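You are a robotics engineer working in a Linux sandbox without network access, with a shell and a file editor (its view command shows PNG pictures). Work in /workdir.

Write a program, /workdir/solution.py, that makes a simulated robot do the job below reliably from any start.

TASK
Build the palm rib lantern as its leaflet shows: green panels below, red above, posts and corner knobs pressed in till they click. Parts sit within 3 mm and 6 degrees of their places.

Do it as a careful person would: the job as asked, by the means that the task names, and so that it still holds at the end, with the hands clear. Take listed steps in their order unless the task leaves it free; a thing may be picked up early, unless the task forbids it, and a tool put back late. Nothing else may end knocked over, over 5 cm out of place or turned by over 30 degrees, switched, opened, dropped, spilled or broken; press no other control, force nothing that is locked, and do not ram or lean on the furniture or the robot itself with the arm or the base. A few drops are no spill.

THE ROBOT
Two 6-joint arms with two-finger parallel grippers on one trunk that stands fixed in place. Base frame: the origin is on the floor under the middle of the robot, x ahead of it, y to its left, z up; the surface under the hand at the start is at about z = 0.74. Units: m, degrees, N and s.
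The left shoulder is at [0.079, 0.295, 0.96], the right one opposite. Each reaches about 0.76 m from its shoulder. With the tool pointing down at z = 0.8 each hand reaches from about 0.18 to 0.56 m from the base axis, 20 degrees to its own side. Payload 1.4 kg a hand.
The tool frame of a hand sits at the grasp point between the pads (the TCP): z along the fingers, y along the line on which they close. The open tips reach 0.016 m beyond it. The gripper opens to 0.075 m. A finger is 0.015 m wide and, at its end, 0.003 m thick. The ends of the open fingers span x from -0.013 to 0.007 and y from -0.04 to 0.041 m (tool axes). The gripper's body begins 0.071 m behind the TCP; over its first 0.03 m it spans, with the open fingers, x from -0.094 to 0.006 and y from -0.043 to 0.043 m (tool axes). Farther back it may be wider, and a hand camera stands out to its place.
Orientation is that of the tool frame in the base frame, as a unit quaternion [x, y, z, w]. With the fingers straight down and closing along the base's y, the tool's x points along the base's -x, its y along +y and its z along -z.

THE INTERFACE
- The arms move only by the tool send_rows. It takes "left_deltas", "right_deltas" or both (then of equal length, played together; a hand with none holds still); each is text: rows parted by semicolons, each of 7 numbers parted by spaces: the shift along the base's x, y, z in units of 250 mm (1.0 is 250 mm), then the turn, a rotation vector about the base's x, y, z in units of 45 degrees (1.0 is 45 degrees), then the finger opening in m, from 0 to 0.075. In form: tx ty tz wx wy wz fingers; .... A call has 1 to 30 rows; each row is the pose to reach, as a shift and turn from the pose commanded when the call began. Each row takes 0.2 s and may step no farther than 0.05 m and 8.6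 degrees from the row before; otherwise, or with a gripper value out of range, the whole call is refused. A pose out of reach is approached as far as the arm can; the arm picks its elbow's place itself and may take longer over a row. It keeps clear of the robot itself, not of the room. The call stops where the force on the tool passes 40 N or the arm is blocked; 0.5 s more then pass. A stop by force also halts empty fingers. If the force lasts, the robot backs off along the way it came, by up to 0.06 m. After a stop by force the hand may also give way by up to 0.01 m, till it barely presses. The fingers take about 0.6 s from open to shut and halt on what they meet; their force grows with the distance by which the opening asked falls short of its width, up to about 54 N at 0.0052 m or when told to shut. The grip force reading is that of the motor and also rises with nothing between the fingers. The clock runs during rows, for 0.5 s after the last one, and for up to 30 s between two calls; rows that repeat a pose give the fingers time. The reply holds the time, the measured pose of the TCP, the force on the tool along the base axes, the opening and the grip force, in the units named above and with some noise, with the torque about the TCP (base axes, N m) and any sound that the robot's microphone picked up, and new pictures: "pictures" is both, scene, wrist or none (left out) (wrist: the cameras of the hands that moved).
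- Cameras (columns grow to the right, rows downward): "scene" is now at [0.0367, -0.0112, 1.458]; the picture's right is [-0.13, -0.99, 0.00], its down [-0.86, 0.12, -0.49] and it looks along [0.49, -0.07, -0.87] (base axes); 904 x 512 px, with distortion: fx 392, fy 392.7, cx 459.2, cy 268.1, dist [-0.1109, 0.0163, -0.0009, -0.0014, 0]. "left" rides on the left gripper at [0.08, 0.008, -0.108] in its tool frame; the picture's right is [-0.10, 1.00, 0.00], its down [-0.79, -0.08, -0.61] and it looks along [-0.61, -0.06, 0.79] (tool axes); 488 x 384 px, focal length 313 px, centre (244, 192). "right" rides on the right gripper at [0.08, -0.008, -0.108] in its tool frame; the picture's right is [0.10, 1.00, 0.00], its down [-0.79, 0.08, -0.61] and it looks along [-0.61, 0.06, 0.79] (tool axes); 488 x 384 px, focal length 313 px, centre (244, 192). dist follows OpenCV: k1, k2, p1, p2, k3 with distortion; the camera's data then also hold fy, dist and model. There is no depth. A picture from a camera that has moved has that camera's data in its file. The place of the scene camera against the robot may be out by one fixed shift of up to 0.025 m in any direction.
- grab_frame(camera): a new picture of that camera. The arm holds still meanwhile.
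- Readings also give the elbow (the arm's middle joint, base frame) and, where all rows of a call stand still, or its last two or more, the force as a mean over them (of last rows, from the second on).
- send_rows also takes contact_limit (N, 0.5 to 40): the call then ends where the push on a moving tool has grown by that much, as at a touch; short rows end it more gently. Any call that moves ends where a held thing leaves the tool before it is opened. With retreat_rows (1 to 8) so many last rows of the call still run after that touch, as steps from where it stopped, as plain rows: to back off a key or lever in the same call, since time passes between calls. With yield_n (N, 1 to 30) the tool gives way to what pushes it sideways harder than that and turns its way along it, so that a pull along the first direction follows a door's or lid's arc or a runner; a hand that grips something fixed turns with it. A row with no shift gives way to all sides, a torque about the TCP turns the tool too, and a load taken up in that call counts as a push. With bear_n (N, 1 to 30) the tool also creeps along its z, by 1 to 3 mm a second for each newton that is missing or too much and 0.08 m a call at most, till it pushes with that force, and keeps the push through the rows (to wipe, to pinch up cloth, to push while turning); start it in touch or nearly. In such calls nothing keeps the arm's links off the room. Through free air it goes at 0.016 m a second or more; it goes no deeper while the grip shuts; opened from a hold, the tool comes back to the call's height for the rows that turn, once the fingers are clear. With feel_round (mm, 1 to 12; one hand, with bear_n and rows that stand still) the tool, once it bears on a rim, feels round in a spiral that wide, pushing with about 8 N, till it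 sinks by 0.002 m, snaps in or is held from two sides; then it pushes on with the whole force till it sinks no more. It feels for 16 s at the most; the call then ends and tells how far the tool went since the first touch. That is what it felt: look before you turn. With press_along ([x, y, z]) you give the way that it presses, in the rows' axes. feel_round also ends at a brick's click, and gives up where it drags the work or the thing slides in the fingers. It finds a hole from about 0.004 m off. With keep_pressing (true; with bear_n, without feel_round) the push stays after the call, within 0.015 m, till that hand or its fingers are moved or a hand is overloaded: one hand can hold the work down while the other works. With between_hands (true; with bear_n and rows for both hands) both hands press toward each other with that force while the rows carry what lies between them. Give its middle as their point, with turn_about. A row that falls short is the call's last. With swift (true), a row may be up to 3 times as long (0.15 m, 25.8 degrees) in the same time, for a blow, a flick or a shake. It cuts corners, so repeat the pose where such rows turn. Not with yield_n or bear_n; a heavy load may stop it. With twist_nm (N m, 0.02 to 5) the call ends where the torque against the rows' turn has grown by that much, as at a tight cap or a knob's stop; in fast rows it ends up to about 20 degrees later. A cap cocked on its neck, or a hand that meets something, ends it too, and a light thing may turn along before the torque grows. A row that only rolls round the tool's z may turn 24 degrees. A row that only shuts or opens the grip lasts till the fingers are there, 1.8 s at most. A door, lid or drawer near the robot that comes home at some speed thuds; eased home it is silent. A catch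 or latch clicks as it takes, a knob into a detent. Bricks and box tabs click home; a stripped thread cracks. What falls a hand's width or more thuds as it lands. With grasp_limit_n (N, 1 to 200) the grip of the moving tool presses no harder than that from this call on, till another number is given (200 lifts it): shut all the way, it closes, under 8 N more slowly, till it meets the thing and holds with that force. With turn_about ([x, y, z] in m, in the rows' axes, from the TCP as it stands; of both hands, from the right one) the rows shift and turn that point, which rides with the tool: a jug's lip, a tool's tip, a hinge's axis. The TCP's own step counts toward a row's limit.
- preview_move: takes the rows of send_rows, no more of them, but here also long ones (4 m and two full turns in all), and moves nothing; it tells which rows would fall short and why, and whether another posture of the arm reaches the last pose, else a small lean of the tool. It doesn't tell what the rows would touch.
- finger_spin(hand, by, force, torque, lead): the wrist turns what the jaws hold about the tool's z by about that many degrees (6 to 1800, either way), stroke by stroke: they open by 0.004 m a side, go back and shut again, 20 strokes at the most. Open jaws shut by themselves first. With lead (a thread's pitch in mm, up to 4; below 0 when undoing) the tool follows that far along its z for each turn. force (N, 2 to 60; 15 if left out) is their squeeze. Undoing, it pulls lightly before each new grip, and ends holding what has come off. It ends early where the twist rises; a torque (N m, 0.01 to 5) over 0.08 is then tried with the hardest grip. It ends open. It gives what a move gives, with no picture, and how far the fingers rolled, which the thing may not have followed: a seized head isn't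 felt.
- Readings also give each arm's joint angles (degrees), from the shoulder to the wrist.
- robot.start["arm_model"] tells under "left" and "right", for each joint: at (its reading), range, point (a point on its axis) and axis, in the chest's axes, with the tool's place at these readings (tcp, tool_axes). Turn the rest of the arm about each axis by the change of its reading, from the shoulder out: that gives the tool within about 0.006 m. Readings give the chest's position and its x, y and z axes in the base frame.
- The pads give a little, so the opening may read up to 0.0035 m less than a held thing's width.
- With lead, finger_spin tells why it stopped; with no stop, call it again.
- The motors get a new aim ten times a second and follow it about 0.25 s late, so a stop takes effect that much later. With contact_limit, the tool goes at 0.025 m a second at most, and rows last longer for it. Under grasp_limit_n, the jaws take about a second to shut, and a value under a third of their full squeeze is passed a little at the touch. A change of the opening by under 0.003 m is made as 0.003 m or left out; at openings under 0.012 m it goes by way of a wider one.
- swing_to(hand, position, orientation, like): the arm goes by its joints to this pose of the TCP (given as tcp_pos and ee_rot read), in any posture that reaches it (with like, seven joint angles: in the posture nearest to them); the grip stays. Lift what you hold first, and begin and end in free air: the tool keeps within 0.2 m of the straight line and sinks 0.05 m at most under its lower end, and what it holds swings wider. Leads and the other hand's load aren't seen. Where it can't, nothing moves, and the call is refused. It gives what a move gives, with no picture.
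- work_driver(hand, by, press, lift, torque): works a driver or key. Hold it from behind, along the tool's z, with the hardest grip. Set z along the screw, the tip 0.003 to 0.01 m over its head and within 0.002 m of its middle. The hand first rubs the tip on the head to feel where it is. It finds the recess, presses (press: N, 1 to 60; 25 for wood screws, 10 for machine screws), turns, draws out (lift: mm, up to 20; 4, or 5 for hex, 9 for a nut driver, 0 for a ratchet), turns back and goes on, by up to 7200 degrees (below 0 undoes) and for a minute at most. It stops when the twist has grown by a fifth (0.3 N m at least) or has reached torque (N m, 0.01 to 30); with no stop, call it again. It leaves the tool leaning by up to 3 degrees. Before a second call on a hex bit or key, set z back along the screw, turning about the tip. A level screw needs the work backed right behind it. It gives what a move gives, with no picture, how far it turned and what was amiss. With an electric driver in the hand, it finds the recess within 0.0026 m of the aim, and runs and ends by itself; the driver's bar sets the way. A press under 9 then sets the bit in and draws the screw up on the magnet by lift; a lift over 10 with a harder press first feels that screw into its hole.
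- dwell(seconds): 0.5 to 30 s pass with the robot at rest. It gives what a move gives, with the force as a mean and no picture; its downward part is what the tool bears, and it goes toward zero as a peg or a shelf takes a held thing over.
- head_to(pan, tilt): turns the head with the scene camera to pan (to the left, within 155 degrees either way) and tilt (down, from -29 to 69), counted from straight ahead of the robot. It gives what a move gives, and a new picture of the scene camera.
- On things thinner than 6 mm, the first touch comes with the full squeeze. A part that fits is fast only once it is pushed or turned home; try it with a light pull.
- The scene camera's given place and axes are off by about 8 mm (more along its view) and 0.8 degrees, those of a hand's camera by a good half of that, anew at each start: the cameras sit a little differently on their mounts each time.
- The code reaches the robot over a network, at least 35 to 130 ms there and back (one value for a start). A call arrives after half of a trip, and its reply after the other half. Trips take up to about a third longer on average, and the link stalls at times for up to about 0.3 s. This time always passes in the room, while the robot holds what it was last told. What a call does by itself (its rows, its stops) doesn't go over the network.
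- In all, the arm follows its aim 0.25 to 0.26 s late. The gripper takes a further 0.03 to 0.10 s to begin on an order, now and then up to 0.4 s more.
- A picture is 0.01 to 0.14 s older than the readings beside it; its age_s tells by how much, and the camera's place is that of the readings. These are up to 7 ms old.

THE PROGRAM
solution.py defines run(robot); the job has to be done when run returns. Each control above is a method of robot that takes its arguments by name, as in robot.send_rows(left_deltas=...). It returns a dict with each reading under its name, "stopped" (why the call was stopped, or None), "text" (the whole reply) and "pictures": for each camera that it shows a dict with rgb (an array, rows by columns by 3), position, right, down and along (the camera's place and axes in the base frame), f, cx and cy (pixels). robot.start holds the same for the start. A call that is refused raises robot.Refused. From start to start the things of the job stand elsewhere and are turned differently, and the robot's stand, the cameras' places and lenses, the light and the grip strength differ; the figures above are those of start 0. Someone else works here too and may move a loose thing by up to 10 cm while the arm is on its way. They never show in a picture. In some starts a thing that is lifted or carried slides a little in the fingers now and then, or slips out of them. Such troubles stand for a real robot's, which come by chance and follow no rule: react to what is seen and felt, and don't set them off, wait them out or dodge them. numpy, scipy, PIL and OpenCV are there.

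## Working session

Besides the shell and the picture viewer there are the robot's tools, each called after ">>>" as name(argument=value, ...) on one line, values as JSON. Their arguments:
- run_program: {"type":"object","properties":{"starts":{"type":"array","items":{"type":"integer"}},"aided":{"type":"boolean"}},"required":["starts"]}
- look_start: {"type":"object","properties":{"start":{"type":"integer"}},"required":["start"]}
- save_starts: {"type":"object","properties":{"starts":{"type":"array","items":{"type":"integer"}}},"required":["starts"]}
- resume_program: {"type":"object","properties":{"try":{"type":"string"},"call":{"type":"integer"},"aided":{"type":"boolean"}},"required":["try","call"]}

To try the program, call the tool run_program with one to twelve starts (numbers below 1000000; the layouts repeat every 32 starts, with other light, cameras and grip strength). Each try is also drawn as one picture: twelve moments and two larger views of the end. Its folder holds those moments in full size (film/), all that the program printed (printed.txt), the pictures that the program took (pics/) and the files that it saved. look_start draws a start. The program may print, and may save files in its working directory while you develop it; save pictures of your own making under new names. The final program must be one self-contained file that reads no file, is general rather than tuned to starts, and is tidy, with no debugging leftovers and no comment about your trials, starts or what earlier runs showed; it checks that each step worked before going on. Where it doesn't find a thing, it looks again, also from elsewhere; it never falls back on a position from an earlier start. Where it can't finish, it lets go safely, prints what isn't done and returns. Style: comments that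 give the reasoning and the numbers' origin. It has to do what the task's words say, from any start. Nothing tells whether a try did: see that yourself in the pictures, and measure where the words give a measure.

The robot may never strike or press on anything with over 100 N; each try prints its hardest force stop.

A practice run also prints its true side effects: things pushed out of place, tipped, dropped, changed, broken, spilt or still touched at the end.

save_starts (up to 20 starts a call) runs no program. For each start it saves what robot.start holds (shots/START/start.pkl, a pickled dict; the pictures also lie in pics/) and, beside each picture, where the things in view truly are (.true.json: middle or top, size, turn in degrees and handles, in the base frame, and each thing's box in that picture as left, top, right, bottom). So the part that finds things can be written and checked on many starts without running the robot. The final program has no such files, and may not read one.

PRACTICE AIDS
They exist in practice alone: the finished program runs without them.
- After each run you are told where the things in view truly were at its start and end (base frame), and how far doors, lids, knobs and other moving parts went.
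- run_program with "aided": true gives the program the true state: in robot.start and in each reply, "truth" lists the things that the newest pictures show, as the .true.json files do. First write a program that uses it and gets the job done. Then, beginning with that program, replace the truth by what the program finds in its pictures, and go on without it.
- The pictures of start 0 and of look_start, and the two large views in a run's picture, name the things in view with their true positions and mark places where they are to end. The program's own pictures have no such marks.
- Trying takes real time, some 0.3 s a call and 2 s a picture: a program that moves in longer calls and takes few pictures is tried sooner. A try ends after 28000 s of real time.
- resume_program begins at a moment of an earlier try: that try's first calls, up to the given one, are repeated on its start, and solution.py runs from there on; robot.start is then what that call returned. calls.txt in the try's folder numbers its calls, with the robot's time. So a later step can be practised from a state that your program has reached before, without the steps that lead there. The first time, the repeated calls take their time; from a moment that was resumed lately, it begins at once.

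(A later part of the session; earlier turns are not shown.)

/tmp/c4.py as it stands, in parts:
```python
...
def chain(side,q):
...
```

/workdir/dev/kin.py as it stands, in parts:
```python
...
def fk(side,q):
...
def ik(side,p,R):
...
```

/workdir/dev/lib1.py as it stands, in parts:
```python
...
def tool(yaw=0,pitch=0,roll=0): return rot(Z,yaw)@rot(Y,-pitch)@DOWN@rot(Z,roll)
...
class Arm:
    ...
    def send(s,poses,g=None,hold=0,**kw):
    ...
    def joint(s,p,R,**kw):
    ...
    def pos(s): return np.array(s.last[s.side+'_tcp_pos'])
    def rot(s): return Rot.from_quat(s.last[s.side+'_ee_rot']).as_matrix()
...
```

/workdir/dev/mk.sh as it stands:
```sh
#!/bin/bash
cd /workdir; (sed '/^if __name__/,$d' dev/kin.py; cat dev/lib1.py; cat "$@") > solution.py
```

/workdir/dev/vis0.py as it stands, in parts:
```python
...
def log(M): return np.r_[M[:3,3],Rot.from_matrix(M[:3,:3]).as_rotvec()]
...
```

```bash
cd /workdir; cat > /tmp/col.py <<'E'
import sys; sys.path.insert(0,'/workdir/dev')
from vis0 import *
# log-chroma scatter of all pictures, centred on the table's mode
tiles=[]
for s in range(0,32,2):
    st=pickle.load(open(f'/workdir/shots/{s}/start.pkl','rb')); row=[]
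    for c in ('scene','left','right'):
        a=cv2.GaussianBlur(st['pictures'][c]['rgb'].astype(np.float32),(0,0),.8)
        if c=='scene': a=a[150:400,150:700]
        a=a.reshape(-1,3); l=np.log(a+6); u=l[:,0]-l[:,1]; w=l[:,1]-l[:,2]
        m=(u<-.15)&(w<-.08); t=np.median(np.c_[u,w][m],0)
        print(s,c,t.round(2),np.median(a[m],0).round(),end=' | ')
        im=np.zeros((200,200,3),np.float32); n=np.zeros((200,200))
        i=np.clip(((1.6-w)*80).astype(int),0,199); j=np.clip(((u+1.1)*80).astype(int),0,199)
        np.add.at(im,(i,j),a); np.add.at(n,(i,j),1)
        im=im/np.maximum(n,1)[...,None]; im=im/np.maximum(im.max(2,keepdims=True),1)*np.clip(np.log(n+1)/4,0,1)[...,None]*255
        im[128,::4]=128; im[::4,88]=128
        row.append(im[...,::-1])
    print(); tiles.append(np.hstack(row))
cv2.imwrite('/tmp/a.png',np.vstack([np.hstack(tiles[i:i+3]) for i in range(0,15,3)]))
E
python3 /tmp/col.py
```

```text
0 scene [-0.22 -0.19] [104. 131. 156.] | 0 left [-0.24 -0.18] [ 97. 125. 151.] | 0 right [-0.23 -0.2 ] [ 98. 127. 156.] | 
2 scene [-0.23 -0.2 ] [114. 145. 178.] | 2 left [-0.27 -0.23] [120. 161. 204.] | 2 right [-0.24 -0.2 ] [ 96. 125. 154.] | 
4 scene [-0.21 -0.22] [124. 155. 191.] | 4 left [-0.21 -0.17] [123. 155. 185.] | 4 right [-0.22 -0.19] [112. 141. 168.] | 
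6 scene [-0.21 -0.17] [108. 137. 163.] | 6 left [-0.22 -0.2 ] [109. 139. 171.] | 6 right [-0.22 -0.2 ] [119. 151. 184.] | 
8 scene [-0.21 -0.2 ] [101. 125. 151.] | 8 left [-0.24 -0.21] [118. 152. 188.] | 8 right [-0.24 -0.19] [112. 144. 174.] | 
10 scene [-0.2  -0.18] [110. 135. 162.] | 10 left [-0.2  -0.19] [107. 134. 162.] | 10 right [-0.18 -0.15] [ 95. 115. 135.] | 
12 scene [-0.17 -0.16] [123. 149. 176.] | 12 left [-0.22 -0.21] [111. 141. 175.] | 12 right [-0.2  -0.17] [109. 138. 166.] | 
14 scene [-0.23 -0.2 ] [ 96. 123. 151.] | 14 left [-0.23 -0.21] [100. 129. 159.] | 14 right [-0.24 -0.21] [ 91. 117. 146.] | 
16 scene [-0.25 -0.22] [ 83. 108. 135.] | 16 left [-0.18 -0.17] [119. 144. 171.] | 16 right [-0.25 -0.21] [ 90. 117. 144.] | 
18 scene [-0.24 -0.22] [105. 135. 167.] | 18 left [-0.23 -0.17] [111. 143. 171.] | 18 right [-0.23 -0.21] [115. 148. 184.] | 
20 scene [-0.21 -0.19] [110. 139. 168.] | 20 left [-0.24 -0.19] [113. 145. 175.] | 20 right [-0.2  -0.17] [106. 131. 155.] | 
22 scene [-0.21 -0.19] [ 92. 115. 140.] | 22 left [-0.26 -0.22] [ 96. 128. 159.] | 22 right [-0.24 -0.2 ] [101. 134. 165.] | 
24 scene [-0.23 -0.18] [126. 162. 194.] | 24 left [-0.22 -0.2 ] [114. 147. 181.] | 24 right [-0.24 -0.18] [103. 133. 158.] | 
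26 scene [-0.21 -0.21] [104. 129. 160.] | 26 left [-0.18 -0.15] [117. 142. 165.] | 26 right [-0.22 -0.17] [ 82. 104. 125.] | 
28 scene [-0.26 -0.23] [ 95. 124. 158.] | 28 left [-0.28 -0.23] [102. 137. 174.] | 28 right [-0.29 -0.23] [100. 138. 177.] | 
30 scene [-0.18 -0.17] [112. 135. 158.] | 30 left [-0.2  -0.18] [113. 140. 167.] | 30 right [-0.21 -0.17] [101. 127. 151.] | [ WARN:0@1.969] global loadsave.cpp:1063 imwrite_ Unsupported depth image for selected encoder is fallbacked to CV_8U.
```

View /tmp/a.png

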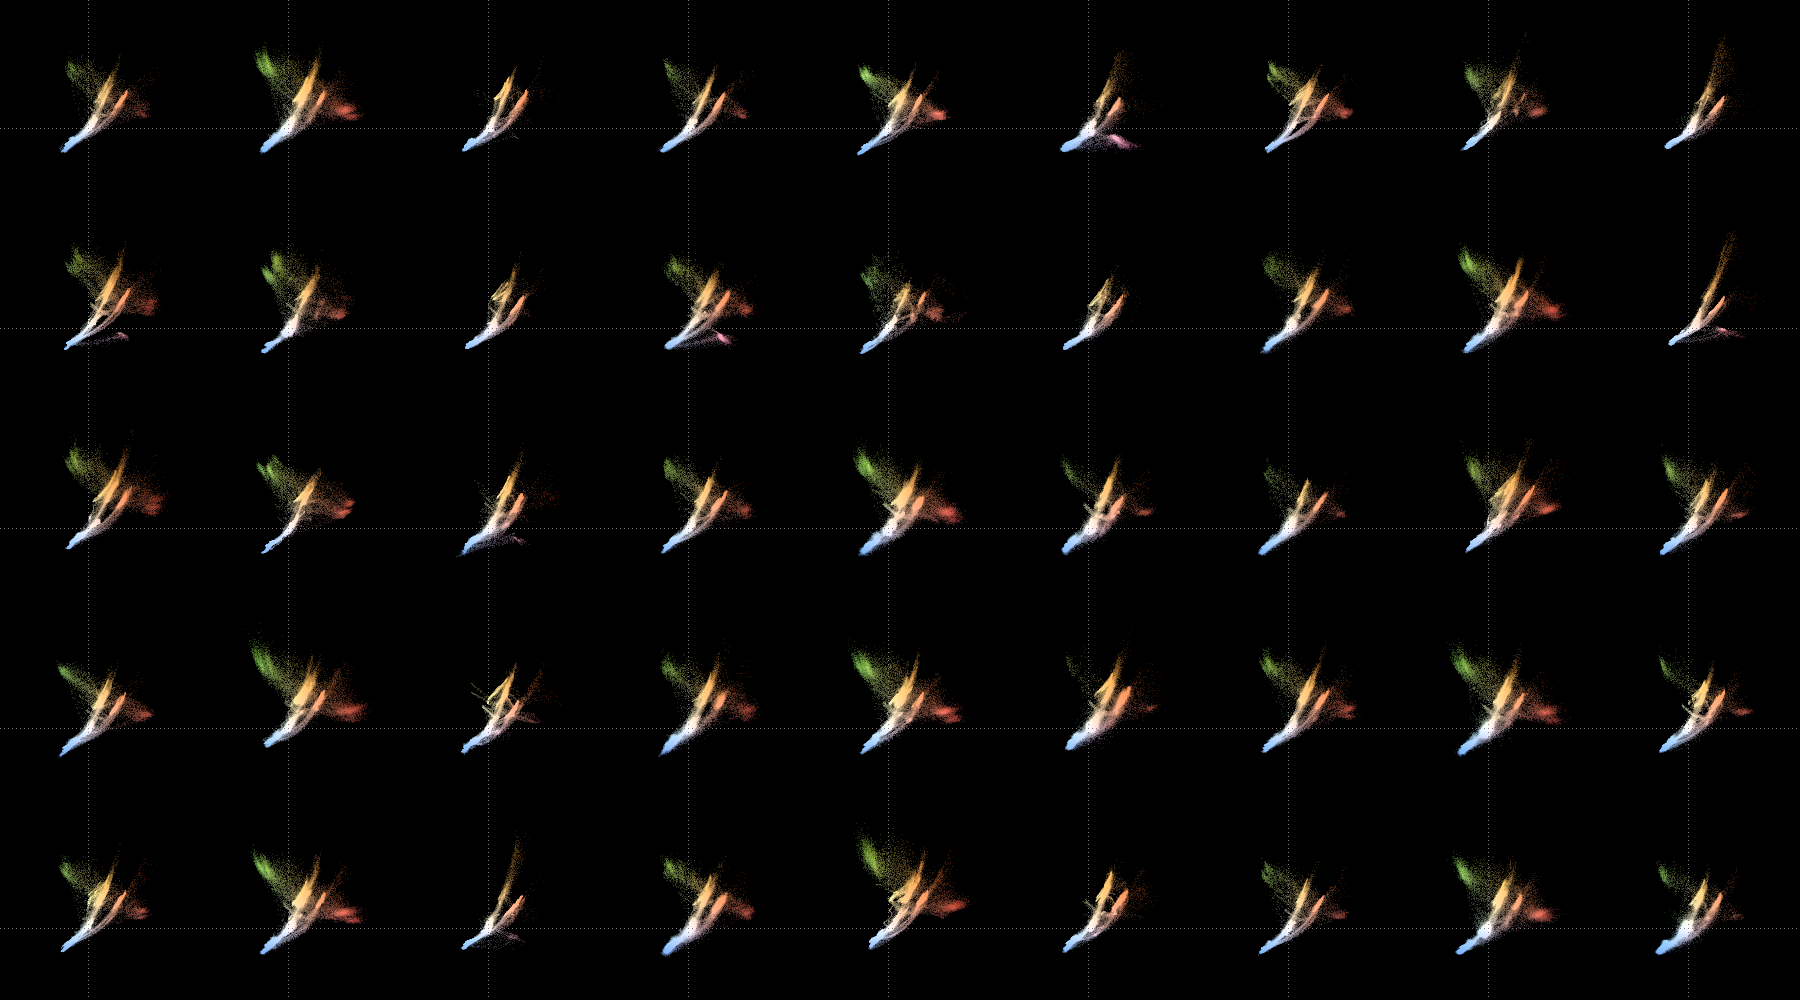

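```bash
cd /workdir; python3 - <<'E'
import pickle,numpy as np
LOG=pickle.load(open('/workdir/runs/006_start18/log.pkl','rb'))
o=LOG[20][4]
for k,v in o.items():
    if k=='pictures':
        for c,p in v.items(): print(c,{a:(b if a!='rgb' else b.shape) for a,b in p.items()})
    elif k not in('truth',): print(k,repr(v)[:700])
st=pickle.load(open('shots/3/start.pkl','rb')); print(st.keys()); print({a:(b if a!='rgb' else b.shape) for a,b in st['pictures']['scene'].items()})
E
cat runs/006_start18/calls.txt | sed -n '1,6p' | cut -c1-200
```

```text
stopped None
text "t: 47.9\nleft_tcp_pos: [0.1694, 0.4891, 1.0343]\nleft_ee_rot: [-0.5, 0.862, 0.045, 0.073]\nleft_wrist_force: [1.4, 0.3, 0.8]\nleft_mean force: [0.6, 0.4, 0.59]\nleft_torque: [-0.02, 0.01, 0.0]\nleft_opening: 0.0749\nleft_finger_force: 0.1\nleft_joint angles: [-59.8, -9.8, 0.0, 100.2, 79.8, 90.4, 0.4]\nleft_elbow: [0.047, 0.2781, 1.2201]\nright_tcp_pos: [0.2942, -0.0415, 0.8762]\nright_ee_rot: [-0.358, 0.925, 0.002, 0.127]\nright_wrist_force: [-0.5, -0.9, -0.1]\nright_mean force: [-0.9, -2.16, 0.36]\nright_torque: [0.03, -0.02, -0.02]\nright_opening: 0.0749\nright_finger_force: 0.1\nright_joint angles: [50.2, 18.1, 0.0, 106.8, 42.1, 96.9, 7.2]\nright_elbow: [0.1251, -0.2211, 1.2109]\nright j
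t 47.9
left_tcp_pos [0.1694, 0.4891, 1.0343]
left_ee_rot [-0.5, 0.862, 0.045, 0.073]
left_wrist_force [1.4, 0.3, 0.8]
left_mean force [0.6, 0.4, 0.59]
left_torque [-0.02, 0.01, 0.0]
left_opening 0.0749
left_finger_force 0.1
left_joint angles [-59.8, -9.8, 0.0, 100.2, 79.8, 90.4, 0.4]
left_elbow [0.047, 0.2781, 1.2201]
right_tcp_pos [0.2942, -0.0415, 0.8762]
right_ee_rot [-0.358, 0.925, 0.002, 0.127]
right_wrist_force [-0.5, -0.9, -0.1]
right_mean force [-0.9, -2.16, 0.36]
right_torque [0.03, -0.02, -0.02]
right_opening 0.0749
right_finger_force 0.1
right_joint angles [50.2, 18.1, 0.0, 106.8, 42.1, 96.9, 7.2]
right_elbow [0.1251, -0.2211, 1.2109]
right joints allow a turn about the tool's z of [110.0, -130.0]
chest position [-0.0001, 0.0, 0.96]
chest axes [[1.0, 0.0, 0.0], [0.0, 1.0, 0.0], [0.0, 0.0, 1.0]]
head pan, tilt [0.1, 62.0]
right {'position': array([ 0.2159, -0.1098,  0.9628]), 'right': array([-0.728 ,  0.6766, -0.1103]), 'down': array([0.3669, 0.5204, 0.7712]), 'along': array([ 0.5792,  0.5209, -0.6271]), 'f': 313.2, 'cx': 244.0, 'cy': 192.0, 'age_s': 0.034, 'rgb': (384, 488, 3)}
dict_keys(['stopped', 'text', 't', 'left_tcp_pos', 'left_ee_rot', 'left_wrist_force', 'left_torque', 'left_opening', 'left_finger_force', 'left_joint angles', 'left_elbow', 'right_tcp_pos', 'right_ee_rot', 'right_wrist_force', 'right_torque', 'right_opening', 'right_finger_force', 'right_joint angles', 'right_elbow', 'chest position', 'chest axes', 'head pan, tilt', 'pictures', 'arm_model'])
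{'position': array([0.0424, 0.0082, 1.4629]), 'right': array([ 0.0925, -0.9957,  0.    ]), 'down': array([-0.8383, -0.0779, -0.5397]), 'along': array([ 0.5374,  0.0499, -0.8419]), 'f': 472.4, 'cx': 459.2, 'cy': 268.1, 'fy': 473.3, 'dist': array([-0.1109,  0.0163, -0.0009, -0.0014,  0.    ]), 'model': 'radial', 'age_s': 0.029, 'rgb': (512, 904, 3)}
1 3.0 s send_rows
2 5.4 s send_rows
3 6.7 s head_to
4 8.9 s send_rows
5 10.8 s send_rows
6 13.6 s send_rows
```

```bash
cd /workdir; cat > dev/e6.py <<'E'
def run(robot):
    L=Arm(robot,'left'); R=Arm(robot,'right')
    L.joint(*fk('left',[-60,-10,100,80,90,0]))
    rng=np.random.default_rng(0)
    def q(): return ik('right',R.pos(),R.rot())
    def go(qs,hold=0): R.send([fk('right',a) for a in qs],hold=hold)
    def rep(tag,q0):
        p0,_=fk('right',q0); print(tag,(q()-q0).round(2),((R.pos()-p0)*1e3).round(1),R.last['t'])
    for p,Rr in (([.38,-.03,.98],tool(20,30)),([.45,-.3,.99],tool(0,35))):
        q0=ik('right',np.array(p),Rr); R.joint(np.array(p),Rr)
        for k in range(5):
            d=rng.choice([-3,3],6)
            go([q0+d]); go([q0+d*.5,q0],hold=1); rep('plain %s'%np.sign(d),q0)
            s=np.array([1,1,-1,1,1,1])
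            go([q0+s*a for a in (1.2,-1.2,1.05,-1.05,.9,-.9,.8,-.8,.7,-.7,.6,-.6,.5,-.5,.4,-.4,.3,-.3,.2,-.2,0)]); rep('  fast',q0)
            go([q0+d]); go([q0+d*.5,q0],hold=1)
            go([q0+s*a for a in np.repeat((.9,-.8,.7,-.6,.52,-.45,.4,-.35,.3,-.25,.2,-.1,0),2)]); rep('  slow',q0)
        go([q0-3]); go([q0],hold=1); rep('steps',q0)
        for k in range(1,9): go([q0+.12*k]); rep('  +%.2f'%(.12*k),q0)
        for k in range(7,-6,-1): go([q0+.12*k]); rep('  %.2f'%(.12*k),q0)
        o=robot.dwell(seconds=3); R.last=o; rep('dwell',q0)
    quat=Rot.from_matrix(Rr).as_quat()
    for dp in ([0,0,0],[-.1,.1,.03],[-.1,.1,.031]):
        o=robot.swing_to(hand='right',position=[float(v) for v in np.array(p)+dp],orientation=[float(v) for v in quat]); R.last=o
        rep('swing',ik('right',np.array(p)+dp,Rr)); print([k for k in o if not k.startswith(('left','right'))])
    print(o['text'][-400:])
E
dev/mk.sh dev/e6.py
```

```text
(no output)
```

>>> run_program(starts=[18], aided=true)

```text
start 18: the program crashed; ended at 77 s after 33 calls; force stops 0; side effects: none; picture: runs/010_start18/film.png
truly, at the start (base frame, m): lantern base middle [0.366, -0.033, 0.752], turned -87.0 degrees; candle cup middle [0.491, 0.067, 0.751], turned -155.0 degrees; battery candle middle [0.393, -0.147, 0.771], turned -94.0 degrees; green woven panel middle [0.285, 0.269, 0.776], turned -90.0 degrees; green woven panel middle [0.335, 0.141, 0.776], turned -90.0 degrees; green woven panel middle [0.435, 0.269, 0.776], turned -90.0 degrees; green woven panel middle [0.385, 0.141, 0.776], turned -90.0 degrees; red woven panel middle [0.335, 0.269, 0.776], turned -90.0 degrees; red woven panel middle [0.285, 0.141, 0.776], turned -90.0 degrees; red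 woven panel middle [0.385, 0.269, 0.776], turned -90.0 degrees; red woven panel middle [0.435, 0.141, 0.776], turned -90.0 degrees; top frame middle [0.286, -0.494, 0.745], turned 75.0 degrees; lantern roof middle [0.283, -0.25, 0.765], turned 48.0 degrees; grooved post middle [0.45, -0.235, 0.829], turned -90.0 degrees; corner knob middle [0.47, -0.18, 0.752], turned 57.0 degrees; grooved post middle [0.45, -0.285, 0.829], turned -90.0 degrees
truly, at the end (base frame, m): lantern base middle [0.366, -0.033, 0.752], turned -87.0 degrees; candle cup middle [0.491, 0.067, 0.751], turned -155.0 degrees; battery candle middle [0.393, -0.147, 0.771], turned -94.0 degrees; green woven panel middle [0.285, 0.269, 0.776], turned -90.0 degrees; green woven panel middle [0.335, 0.141, 0.776], turned -90.0 degrees; green woven panel middle [0.435, 0.269, 0.776], turned -90.0 degrees; green woven panel middle [0.385, 0.141, 0.776], turned -90.0 degrees; red woven panel middle [0.335, 0.269, 0.776], turned -90.0 degrees; red woven panel middle [0.285, 0.141, 0.776], turned -90.0 degrees; red woven panel middle [0.385, 0.269, 0.776], turned -90.0 degrees; red woven panel middle [0.435, 0.141, 0.776], turned -90.0 degrees; top frame middle [0.286, -0.494, 0.745], turned 75.0 degrees; lantern roof middle [0.283, -0.25, 0.765], turned 48.0 degrees; grooved post middle [0.45, -0.235, 0.829], turned -90.0 degrees; corner knob middle [0.47, -0.18, 0.752], turned 57.0 degrees; grooved post middle [0.45, -0.285, 0.829], turned -90.0 degrees
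plain [ 1  1  1 -1 -1 -1] [ 0.39  0.03  1.1  -0.87 -0.2  -0.03] [-3.   1.9 -5.4] 6.6
  fast [0.1  0.06 0.02 0.07 0.08 0.06] [-0.6  0.2 -0.6] 11.3
  slow [ 0.12  0.01 -0.2   0.14  0.2   0.03] [-0.   0.4  0.9] 19.1
plain [-1 -1 -1  1  1  1] [-0.26 -0.61  0.29  0.04  0.25  0.08] [ 0.5 -3.   2.6] 21.1
  fast [-0.16 -0.09  0.18 -0.13 -0.08 -0.18] [ 0.5 -1.  -0.2] 25.8
  slow [-0.05  0.27 -0.26  0.21  0.13  0.04] [ 0.7 -0.3 -0.6] 33.6
plain [1 1 1 1 1 1] [ 0.21  0.46 -0.07  0.57  0.48  0.2 ] [-1.5 -1.  -3.4] 35.6
  fast [-0.17  0.04 -0.05  0.14 -0.05 -0.16] [ 0.5 -1.2 -0.2] 40.4
  slow [-0.04  0.14 -0.55  0.39 -0.02 -0.07] [0.7 0.3 1.7] 48.2
plain [ 1  1 -1  1  1 -1] [-0.03  0.76 -0.87  0.71  0.03 -0.46] [ 1.   0.1 -1.2] 50.2
  fast [ 0.19  0.18 -0.17  0.06  0.21  0.23] [-0.2  1.1 -0.3] 55.0
  slow [ 0.01 -0.07  0.3  -0.2   0.05  0.21] [-0.3 -0.2 -0.9] 62.8
plain [-1  1  1 -1  1  1] [-0.36  0.4   0.12 -0.27 -0.25  0.07] [ 1.7 -0.9 -3.2] 64.8
  fast [-0.12 -0.16  0.3  -0.27  0.02 -0.06] [ 0.5 -0.9 -0.2] 69.5
  slow [-0.08 -0.22  0.21 -0.23  0.07 -0.15] [ 0.5 -0.7  0.6] 77.4
Traceback (most recent call last):
  File "solution.py", line 104, in run
    go([q0-3]); go([q0],hold=1); rep('steps',q0)
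    ~~^^^^^^^^
  File "solution.py", line 92, in go
    def go(qs,hold=0): R.send([fk('right',a) for a in qs],hold=hold)
                       ~~~~~~^^^^^^^^^^^^^^^^^^^^^^^^^^^^^^^^^^^^^^^
  File "solution.py", line 55, in send
    o=s.r.send_rows(**{s.side+'_deltas':txt},**({} if poses else kw))
Refused: row 1 steps farther than a row can; nothing moved
```

```bash
cd /workdir; cat > /tmp/k1.py <<'E'
import sys; sys.path.insert(0,'/workdir/dev')
from vis0 import *
exec(open('/tmp/c4.py').read().split("def grav")[0].split("LOG=")[1].split('\n',1)[1])
for f in ('006_start18','006_start14','005_start18'):
  try: LOG=pickle.load(open(f'/workdir/runs/{f}/log.pkl','rb'))
  except Exception as e: print(e); continue
  for side in ('left','right'):
    E=[];Tq=[]
    for s,p,R,g,o in LOG:
        if s!=side: continue
        q=ik(s,np.array(o[s+'_tcp_pos']),Rot.from_quat(o[s+'_ee_rot']).as_matrix()); qc=ik(s,p,R)
        J,pp,_=chain(s,q); F=np.array(o.get(s+'_mean force',o[s+'_wrist_force'])); M=np.array(o[s+'_torque'])
        Tq.append([np.cross(a,pp-c)@F+a@M for c,a in J]); E.append(np.radians(qc-q))
    E=np.array(E);Tq=np.array(Tq)
    if len(E)<8: continue
    print(f,side,len(E),'K',-(E*Tq).sum(0)/(E*E).sum(0),'corr',np.array([np.corrcoef(E[:,i],Tq[:,i])[0,1] for i in range(6)]),'mean',np.degrees(E.mean(0)),'sd',np.degrees(E.std(0)))
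E
python3 /tmp/k1.py
```

```text
006_start18 left 31 K [  3.078 -19.507  26.733  14.162  -5.159   1.382] corr [-0.11   0.553 -0.338 -0.165  0.219 -0.071] mean [ 0.076 -0.168  0.142  0.052  0.023  0.094] sd [0.215 0.62  0.671 0.441 0.233 0.394]
006_start18 right 42 K [  9.37  -12.114  46.664 -29.34    0.034   2.466] corr [-0.308  0.314 -0.482  0.376  0.001 -0.166] mean [-0.081 -0.01  -0.063  0.097 -0.077 -0.155] sd [0.306 0.392 0.461 0.405 0.298 0.314]
[Errno 2] No such file or directory: '/workdir/runs/006_start14/log.pkl'
005_start18 left 8 K [ 15.143  -8.236  67.053 -28.772 -15.054  18.4  ] corr [-0.429  0.195 -0.665  0.094  0.646 -0.915] mean [ 0.02   0.245 -0.337  0.189  0.024 -0.08 ] sd [0.241 0.592 0.488 0.327 0.229 0.284]
005_start18 right 23 K [ 12.009  -8.823  22.348 -11.597   5.088   2.812] corr [-0.382  0.295 -0.28   0.18  -0.457 -0.319] mean [-0.156 -0.086  0.007  0.019 -0.093 -0.114] sd [0.247 0.419 0.598 0.529 0.281 0.339]
```

```bash
mkdir -p /workdir/src; cd /workdir/src; cat > p1_geometry.py <<'E'
"""Builds the palm rib lantern with two arms.

The arms' readings are off by degrees, while the parts fit to about a millimetre.  So the program
keeps a model of the kit and of the robot's own errors in one Kalman filter, and corrects both by
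fitting the model's edges to every picture.  Grips and paths are searched against that model.
Each part is looked at before it is taken, in the hand, over its seat and after it is let go.

Poses are 4x4 matrices in the base frame; lengths are in metres and angles in degrees.
"""
import itertools

import cv2
import numpy as np
from scipy.spatial import ConvexHull
from scipy.spatial.transform import Rotation

MM = 0.001
X, Y, Z = np.eye(3)
TABLE = 0.74


class Trouble(Exception):
    """A step did not work; the message says what was seen or felt."""


# ------------------------------------------------------------------------------------ geometry

def shift(x=0.0, y=0.0, z=0.0):
    x, y, z = np.broadcast_arrays(x, y, z)
    pose = np.tile(np.eye(4), x.shape + (1, 1))
    pose[..., :3, 3] = np.stack([x, y, z], -1)
    return pose


def turn(axis, degrees):
    """Pose(s) turned about the coordinate axis 'x', 'y' or 'z'."""
    k = "xyz".index(axis)
    i, j = (k + 1) % 3, (k + 2) % 3
    angle = np.radians(degrees)
    pose = np.zeros(np.shape(angle) + (4, 4))
    pose[..., k, k] = pose[..., 3, 3] = 1
    pose[..., i, i] = pose[..., j, j] = np.cos(angle)
    pose[..., j, i] = np.sin(angle)
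    pose[..., i, j] = -np.sin(angle)
    return pose


def inverse(pose):
    back = np.zeros_like(pose)
    back[..., :3, :3] = np.swapaxes(pose[..., :3, :3], -1, -2)
    back[..., :3, 3:] = -back[..., :3, :3] @ pose[..., :3, 3:]
    back[..., 3, 3] = 1
    return back


def carry(pose, points):
    """Points (n, 3) taken into the frame in which the pose(s) are given."""
    return points @ np.swapaxes(pose[..., :3, :3], -1, -2) + pose[..., None, :3, 3]


def nudge(twist):
    """Pose(s) from a shift (m) and a rotation vector (rad)."""
    twist = np.asarray(twist, float)
    pose = shift(*np.moveaxis(twist[..., :3], -1, 0))
    pose[..., :3, :3] = Rotation.from_rotvec(twist[..., 3:]).as_matrix()
    return pose


def twist_of(pose):
    return np.concatenate([pose[..., :3, 3], Rotation.from_matrix(pose[..., :3, :3]).as_rotvec()], -1)


def adjoint(pose):
    """Takes a small twist from a pose's own axes into the axes in which the pose is given."""
    out = np.zeros((6, 6))
    out[:3, :3] = out[3:, 3:] = pose[:3, :3]
    out[:3, 3:] = np.cross(pose[:3, 3], pose[:3, :3].T).T
    return out


def spread(metres, degrees):
    """Six standard deviations of a pose; each half is one number or three."""
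    return np.r_[np.ones(3) * metres, np.ones(3) * np.radians(degrees)]


def length(vectors):
    return np.linalg.norm(vectors, axis=-1)


def unit(vectors):
    return vectors / np.maximum(length(vectors), 1e-12)[..., None]


def yaw_of(pose):
    return np.degrees(np.arctan2(pose[..., 1, 0], pose[..., 0, 0]))


def tilt_of(pose):
    return np.degrees(np.arccos(np.clip(pose[..., 2, 2], -1, 1)))


def pointing(yaw, pitch):
    """The tool's axes with the fingers down, then swung forward by pitch towards the heading yaw.

    The camera trails behind the fingers, and a larger pitch both lowers it and adds reach.
    """
    return turn("z", yaw) @ turn("y", 180 - np.asarray(pitch, float))


# ---------------------------------------------------------------------------------- kinematics
# Link lengths and joint ranges are those of robot.start["arm_model"]; the arms mirror each other.

SIDES = {"left": 1, "right": -1}
SHOULDER = np.array([0.06, 0.3, 0.96])
SHOULDER_OFFSET, UPPER_ARM, FOREARM, WRIST_LINK = 0.02, 0.264, np.array([-0.06, 0, 0.245]), 0.074
WRIST_TO_TCP = np.array([0.044, 0, 0.1662])
STRAIGHT_ELBOW = np.degrees(np.arctan2(-FOREARM[0], FOREARM[2]))
# The elbow's range is cut 10 degrees short of straight, where the arm loses control of its reach.
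JOINT_RANGE = np.array([[-148, 173], [-88, 118], [STRAIGHT_ELBOW + 10, 175], [-88, 88], [2, 178], [-118, 118]])


def link_poses(sign, joints):
    """Poses of the six links, each at its joint, and of the tool; joints may be (..., 6)."""
    q = np.moveaxis(np.asarray(joints, float), -1, 0)
    steps = [shift(*SHOULDER * [1, sign, 1]) @ turn("z", -sign * q[0]),
             shift(x=SHOULDER_OFFSET) @ turn("y", q[1]),
             shift(z=UPPER_ARM) @ turn("y", q[2]),
             shift(*FOREARM) @ turn("y", q[3]),
             shift(z=WRIST_LINK) @ turn("x", -sign * (q[4] - 90)),
             turn("z", -sign * q[5]),
             shift(*WRIST_TO_TCP)]
    return list(itertools.accumulate(steps, np.matmul))


def tool_pose(sign, joints):
    return link_poses(sign, joints)[-1]


def joint_twists(sign, joints):
    """(6, 6): column i is the tool's twist about the base origin for one radian of joint i."""
    links = link_poses(sign, joints)[:6]
    own_axes = [-sign * Z, Y, Y, Y, -sign * X, -sign * Z]
    axes = np.array([link[:3, :3] @ axis for link, axis in zip(links, own_axes)])
    return np.c_[np.cross([link[:3, 3] for link in links], axes), axes].T


def joints_for(sign, pose):
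    """Elbow-up joint angles for the tool pose(s); NaN where the arm is too short."""
    wrist = pose[..., :3, 3] - pose[..., :3, :3] @ WRIST_TO_TCP - SHOULDER * [1, sign, 1]
    heading = np.degrees(np.arctan2(wrist[..., 1], wrist[..., 0]))
    in_plane = turn("z", -heading) @ pose
    pitch = np.degrees(np.arctan2(in_plane[..., 0, 2], in_plane[..., 2, 2])) % 360
    lean = np.degrees(np.arcsin(np.clip(in_plane[..., 1, 2], -1, 1)))
    roll = yaw_of(turn("x", lean) @ turn("y", -pitch) @ in_plane)
    out = length(wrist[..., :2]) - SHOULDER_OFFSET - WRIST_LINK * np.sin(np.radians(pitch))
    up = wrist[..., 2] - WRIST_LINK * np.cos(np.radians(pitch))
    fore = length(FOREARM)
    cosine = (out ** 2 + up ** 2 - UPPER_ARM ** 2 - fore ** 2) / (2 * UPPER_ARM * fore)
    bend = np.arccos(np.where(np.abs(cosine) <= 1, cosine, np.nan))
    shoulder = np.degrees(np.arctan2(out, up) - np.arctan2(fore * np.sin(bend), UPPER_ARM + fore * np.cos(bend)))
    elbow = np.degrees(bend) + STRAIGHT_ELBOW
    return np.stack([-sign * heading, shoulder, elbow, pitch - shoulder - elbow, 90 + sign * lean, -sign * roll], -1)


def joint_room(joints):
    """Degrees left to the nearest end of a joint's range."""
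    room = np.minimum(joints - JOINT_RANGE[:, 0], JOINT_RANGE[:, 1] - joints).min(-1)
    return np.nan_to_num(room, nan=-90.0)


def gravity_torques(sign, joints):
    """Rough load on each joint (N m).  Only its trend matters: the filter learns the sag per N m."""
    links = link_poses(sign, joints)
    at = [link[:3, 3] for link in links]
    centres = [at[0], (at[1] + at[2]) / 2, (at[2] + at[3]) / 2, (at[3] + at[4]) / 2, at[4],
               carry(links[6], np.array([[-0.04, 0, -0.09]]))[0]]
    weights = np.outer([0, 12, 10, 4.5, 4, 7], -Z)
    beyond = np.cumsum(np.c_[weights, np.cross(centres, weights)][::-1], 0)[::-1]
    return (beyond * joint_twists(sign, joints).T).sum(1)
E
cd /workdir; python3 - <<'E'
import sys; sys.path.insert(0,'dev')
exec(open('src/p1_geometry.py').read())
import kin,time
rng=np.random.default_rng(0)
for s,n in ((1,'left'),(-1,'right')):
    q=np.array([20,30,90,40,100,-30.])+rng.normal(0,5,6); P=tool_pose(s,q); p,R=kin.fk(n,q)
    print(abs(P[:3,3]-p).max(),abs(P[:3,:3]-R).max(),joints_for(s,P)-q,gravity_torques(s,q))
    J=joint_twists(s,q); d=rng.normal(0,1e-4,6); print(twist_of(tool_pose(s,q+np.degrees(d))@inverse(P))-J@d)
print(pointing(0,0), pointing(0,30)[:3,2])
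t=time.time(); [tool_pose(1,q) for i in range(100)]; print((time.time()-t)*10,'ms'); t=time.time(); [joints_for(1,P) for i in range(100)]; print((time.time()-t)*10)
E
```

```text
1.1102230246251565e-16 2.220446049250313e-16 [ 7.10542736e-15 -2.13162821e-14  0.00000000e+00  2.84217094e-14
  0.00000000e+00  3.55271368e-15] [ 0.00000000e+00  9.38589020e+00  5.31119013e+00  4.15585178e-01
 -7.75801088e-02  6.86152619e-03]
[-1.35180382e-08 -9.59135604e-09  6.21126803e-09 -4.15034101e-09
  5.93604925e-09 -3.09220915e-09]
1.1102230246251565e-16 2.220446049250313e-16 [ 7.10542736e-15 -7.10542736e-15  1.42108547e-14 -2.13162821e-14
  0.00000000e+00 -1.06581410e-14] [ 0.          9.88393963  5.86419566  0.75575436 -0.07040635  0.01013999]
[ 1.05159992e-08 -9.28610410e-09  3.15988947e-08 -4.38034409e-09
  2.08698885e-09 -8.67631009e-09]
[[-1.0000000e+00  0.0000000e+00  1.2246468e-16  0.0000000e+00]
 [ 0.0000000e+00  1.0000000e+00  0.0000000e+00  0.0000000e+00]
 [-1.2246468e-16  0.0000000e+00 -1.0000000e+00  0.0000000e+00]
 [ 0.0000000e+00  0.0000000e+00  0.0000000e+00  1.0000000e+00]] [ 0.5        0.        -0.8660254]
0.0815582275390625 ms
0.046677589416503906
```

```bash
cd /workdir; P=runs/005_start18/pics; python3 - <<'E'
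import cv2,numpy as np
P='/workdir/runs/005_start18/pics/'
def crop(f,x0,y0,x1,y1,s):
    a=cv2.imread(P+f)[::-1,::-1][y0:y1,x0:x1]; return cv2.resize(a,None,fx=s,fy=s,interpolation=cv2.INTER_CUBIC)
a=np.hstack([crop('038_left.png',130,180,400,370,3),crop('039_left.png',100,150,370,340,3)])
b=np.hstack([crop('017_right.png',70,230,250,370,4),crop('030_right.png',40,170,265,310,4)])
cv2.imwrite('/tmp/a.png',np.vstack([a,b]))
E
```

```text
(no output)
```

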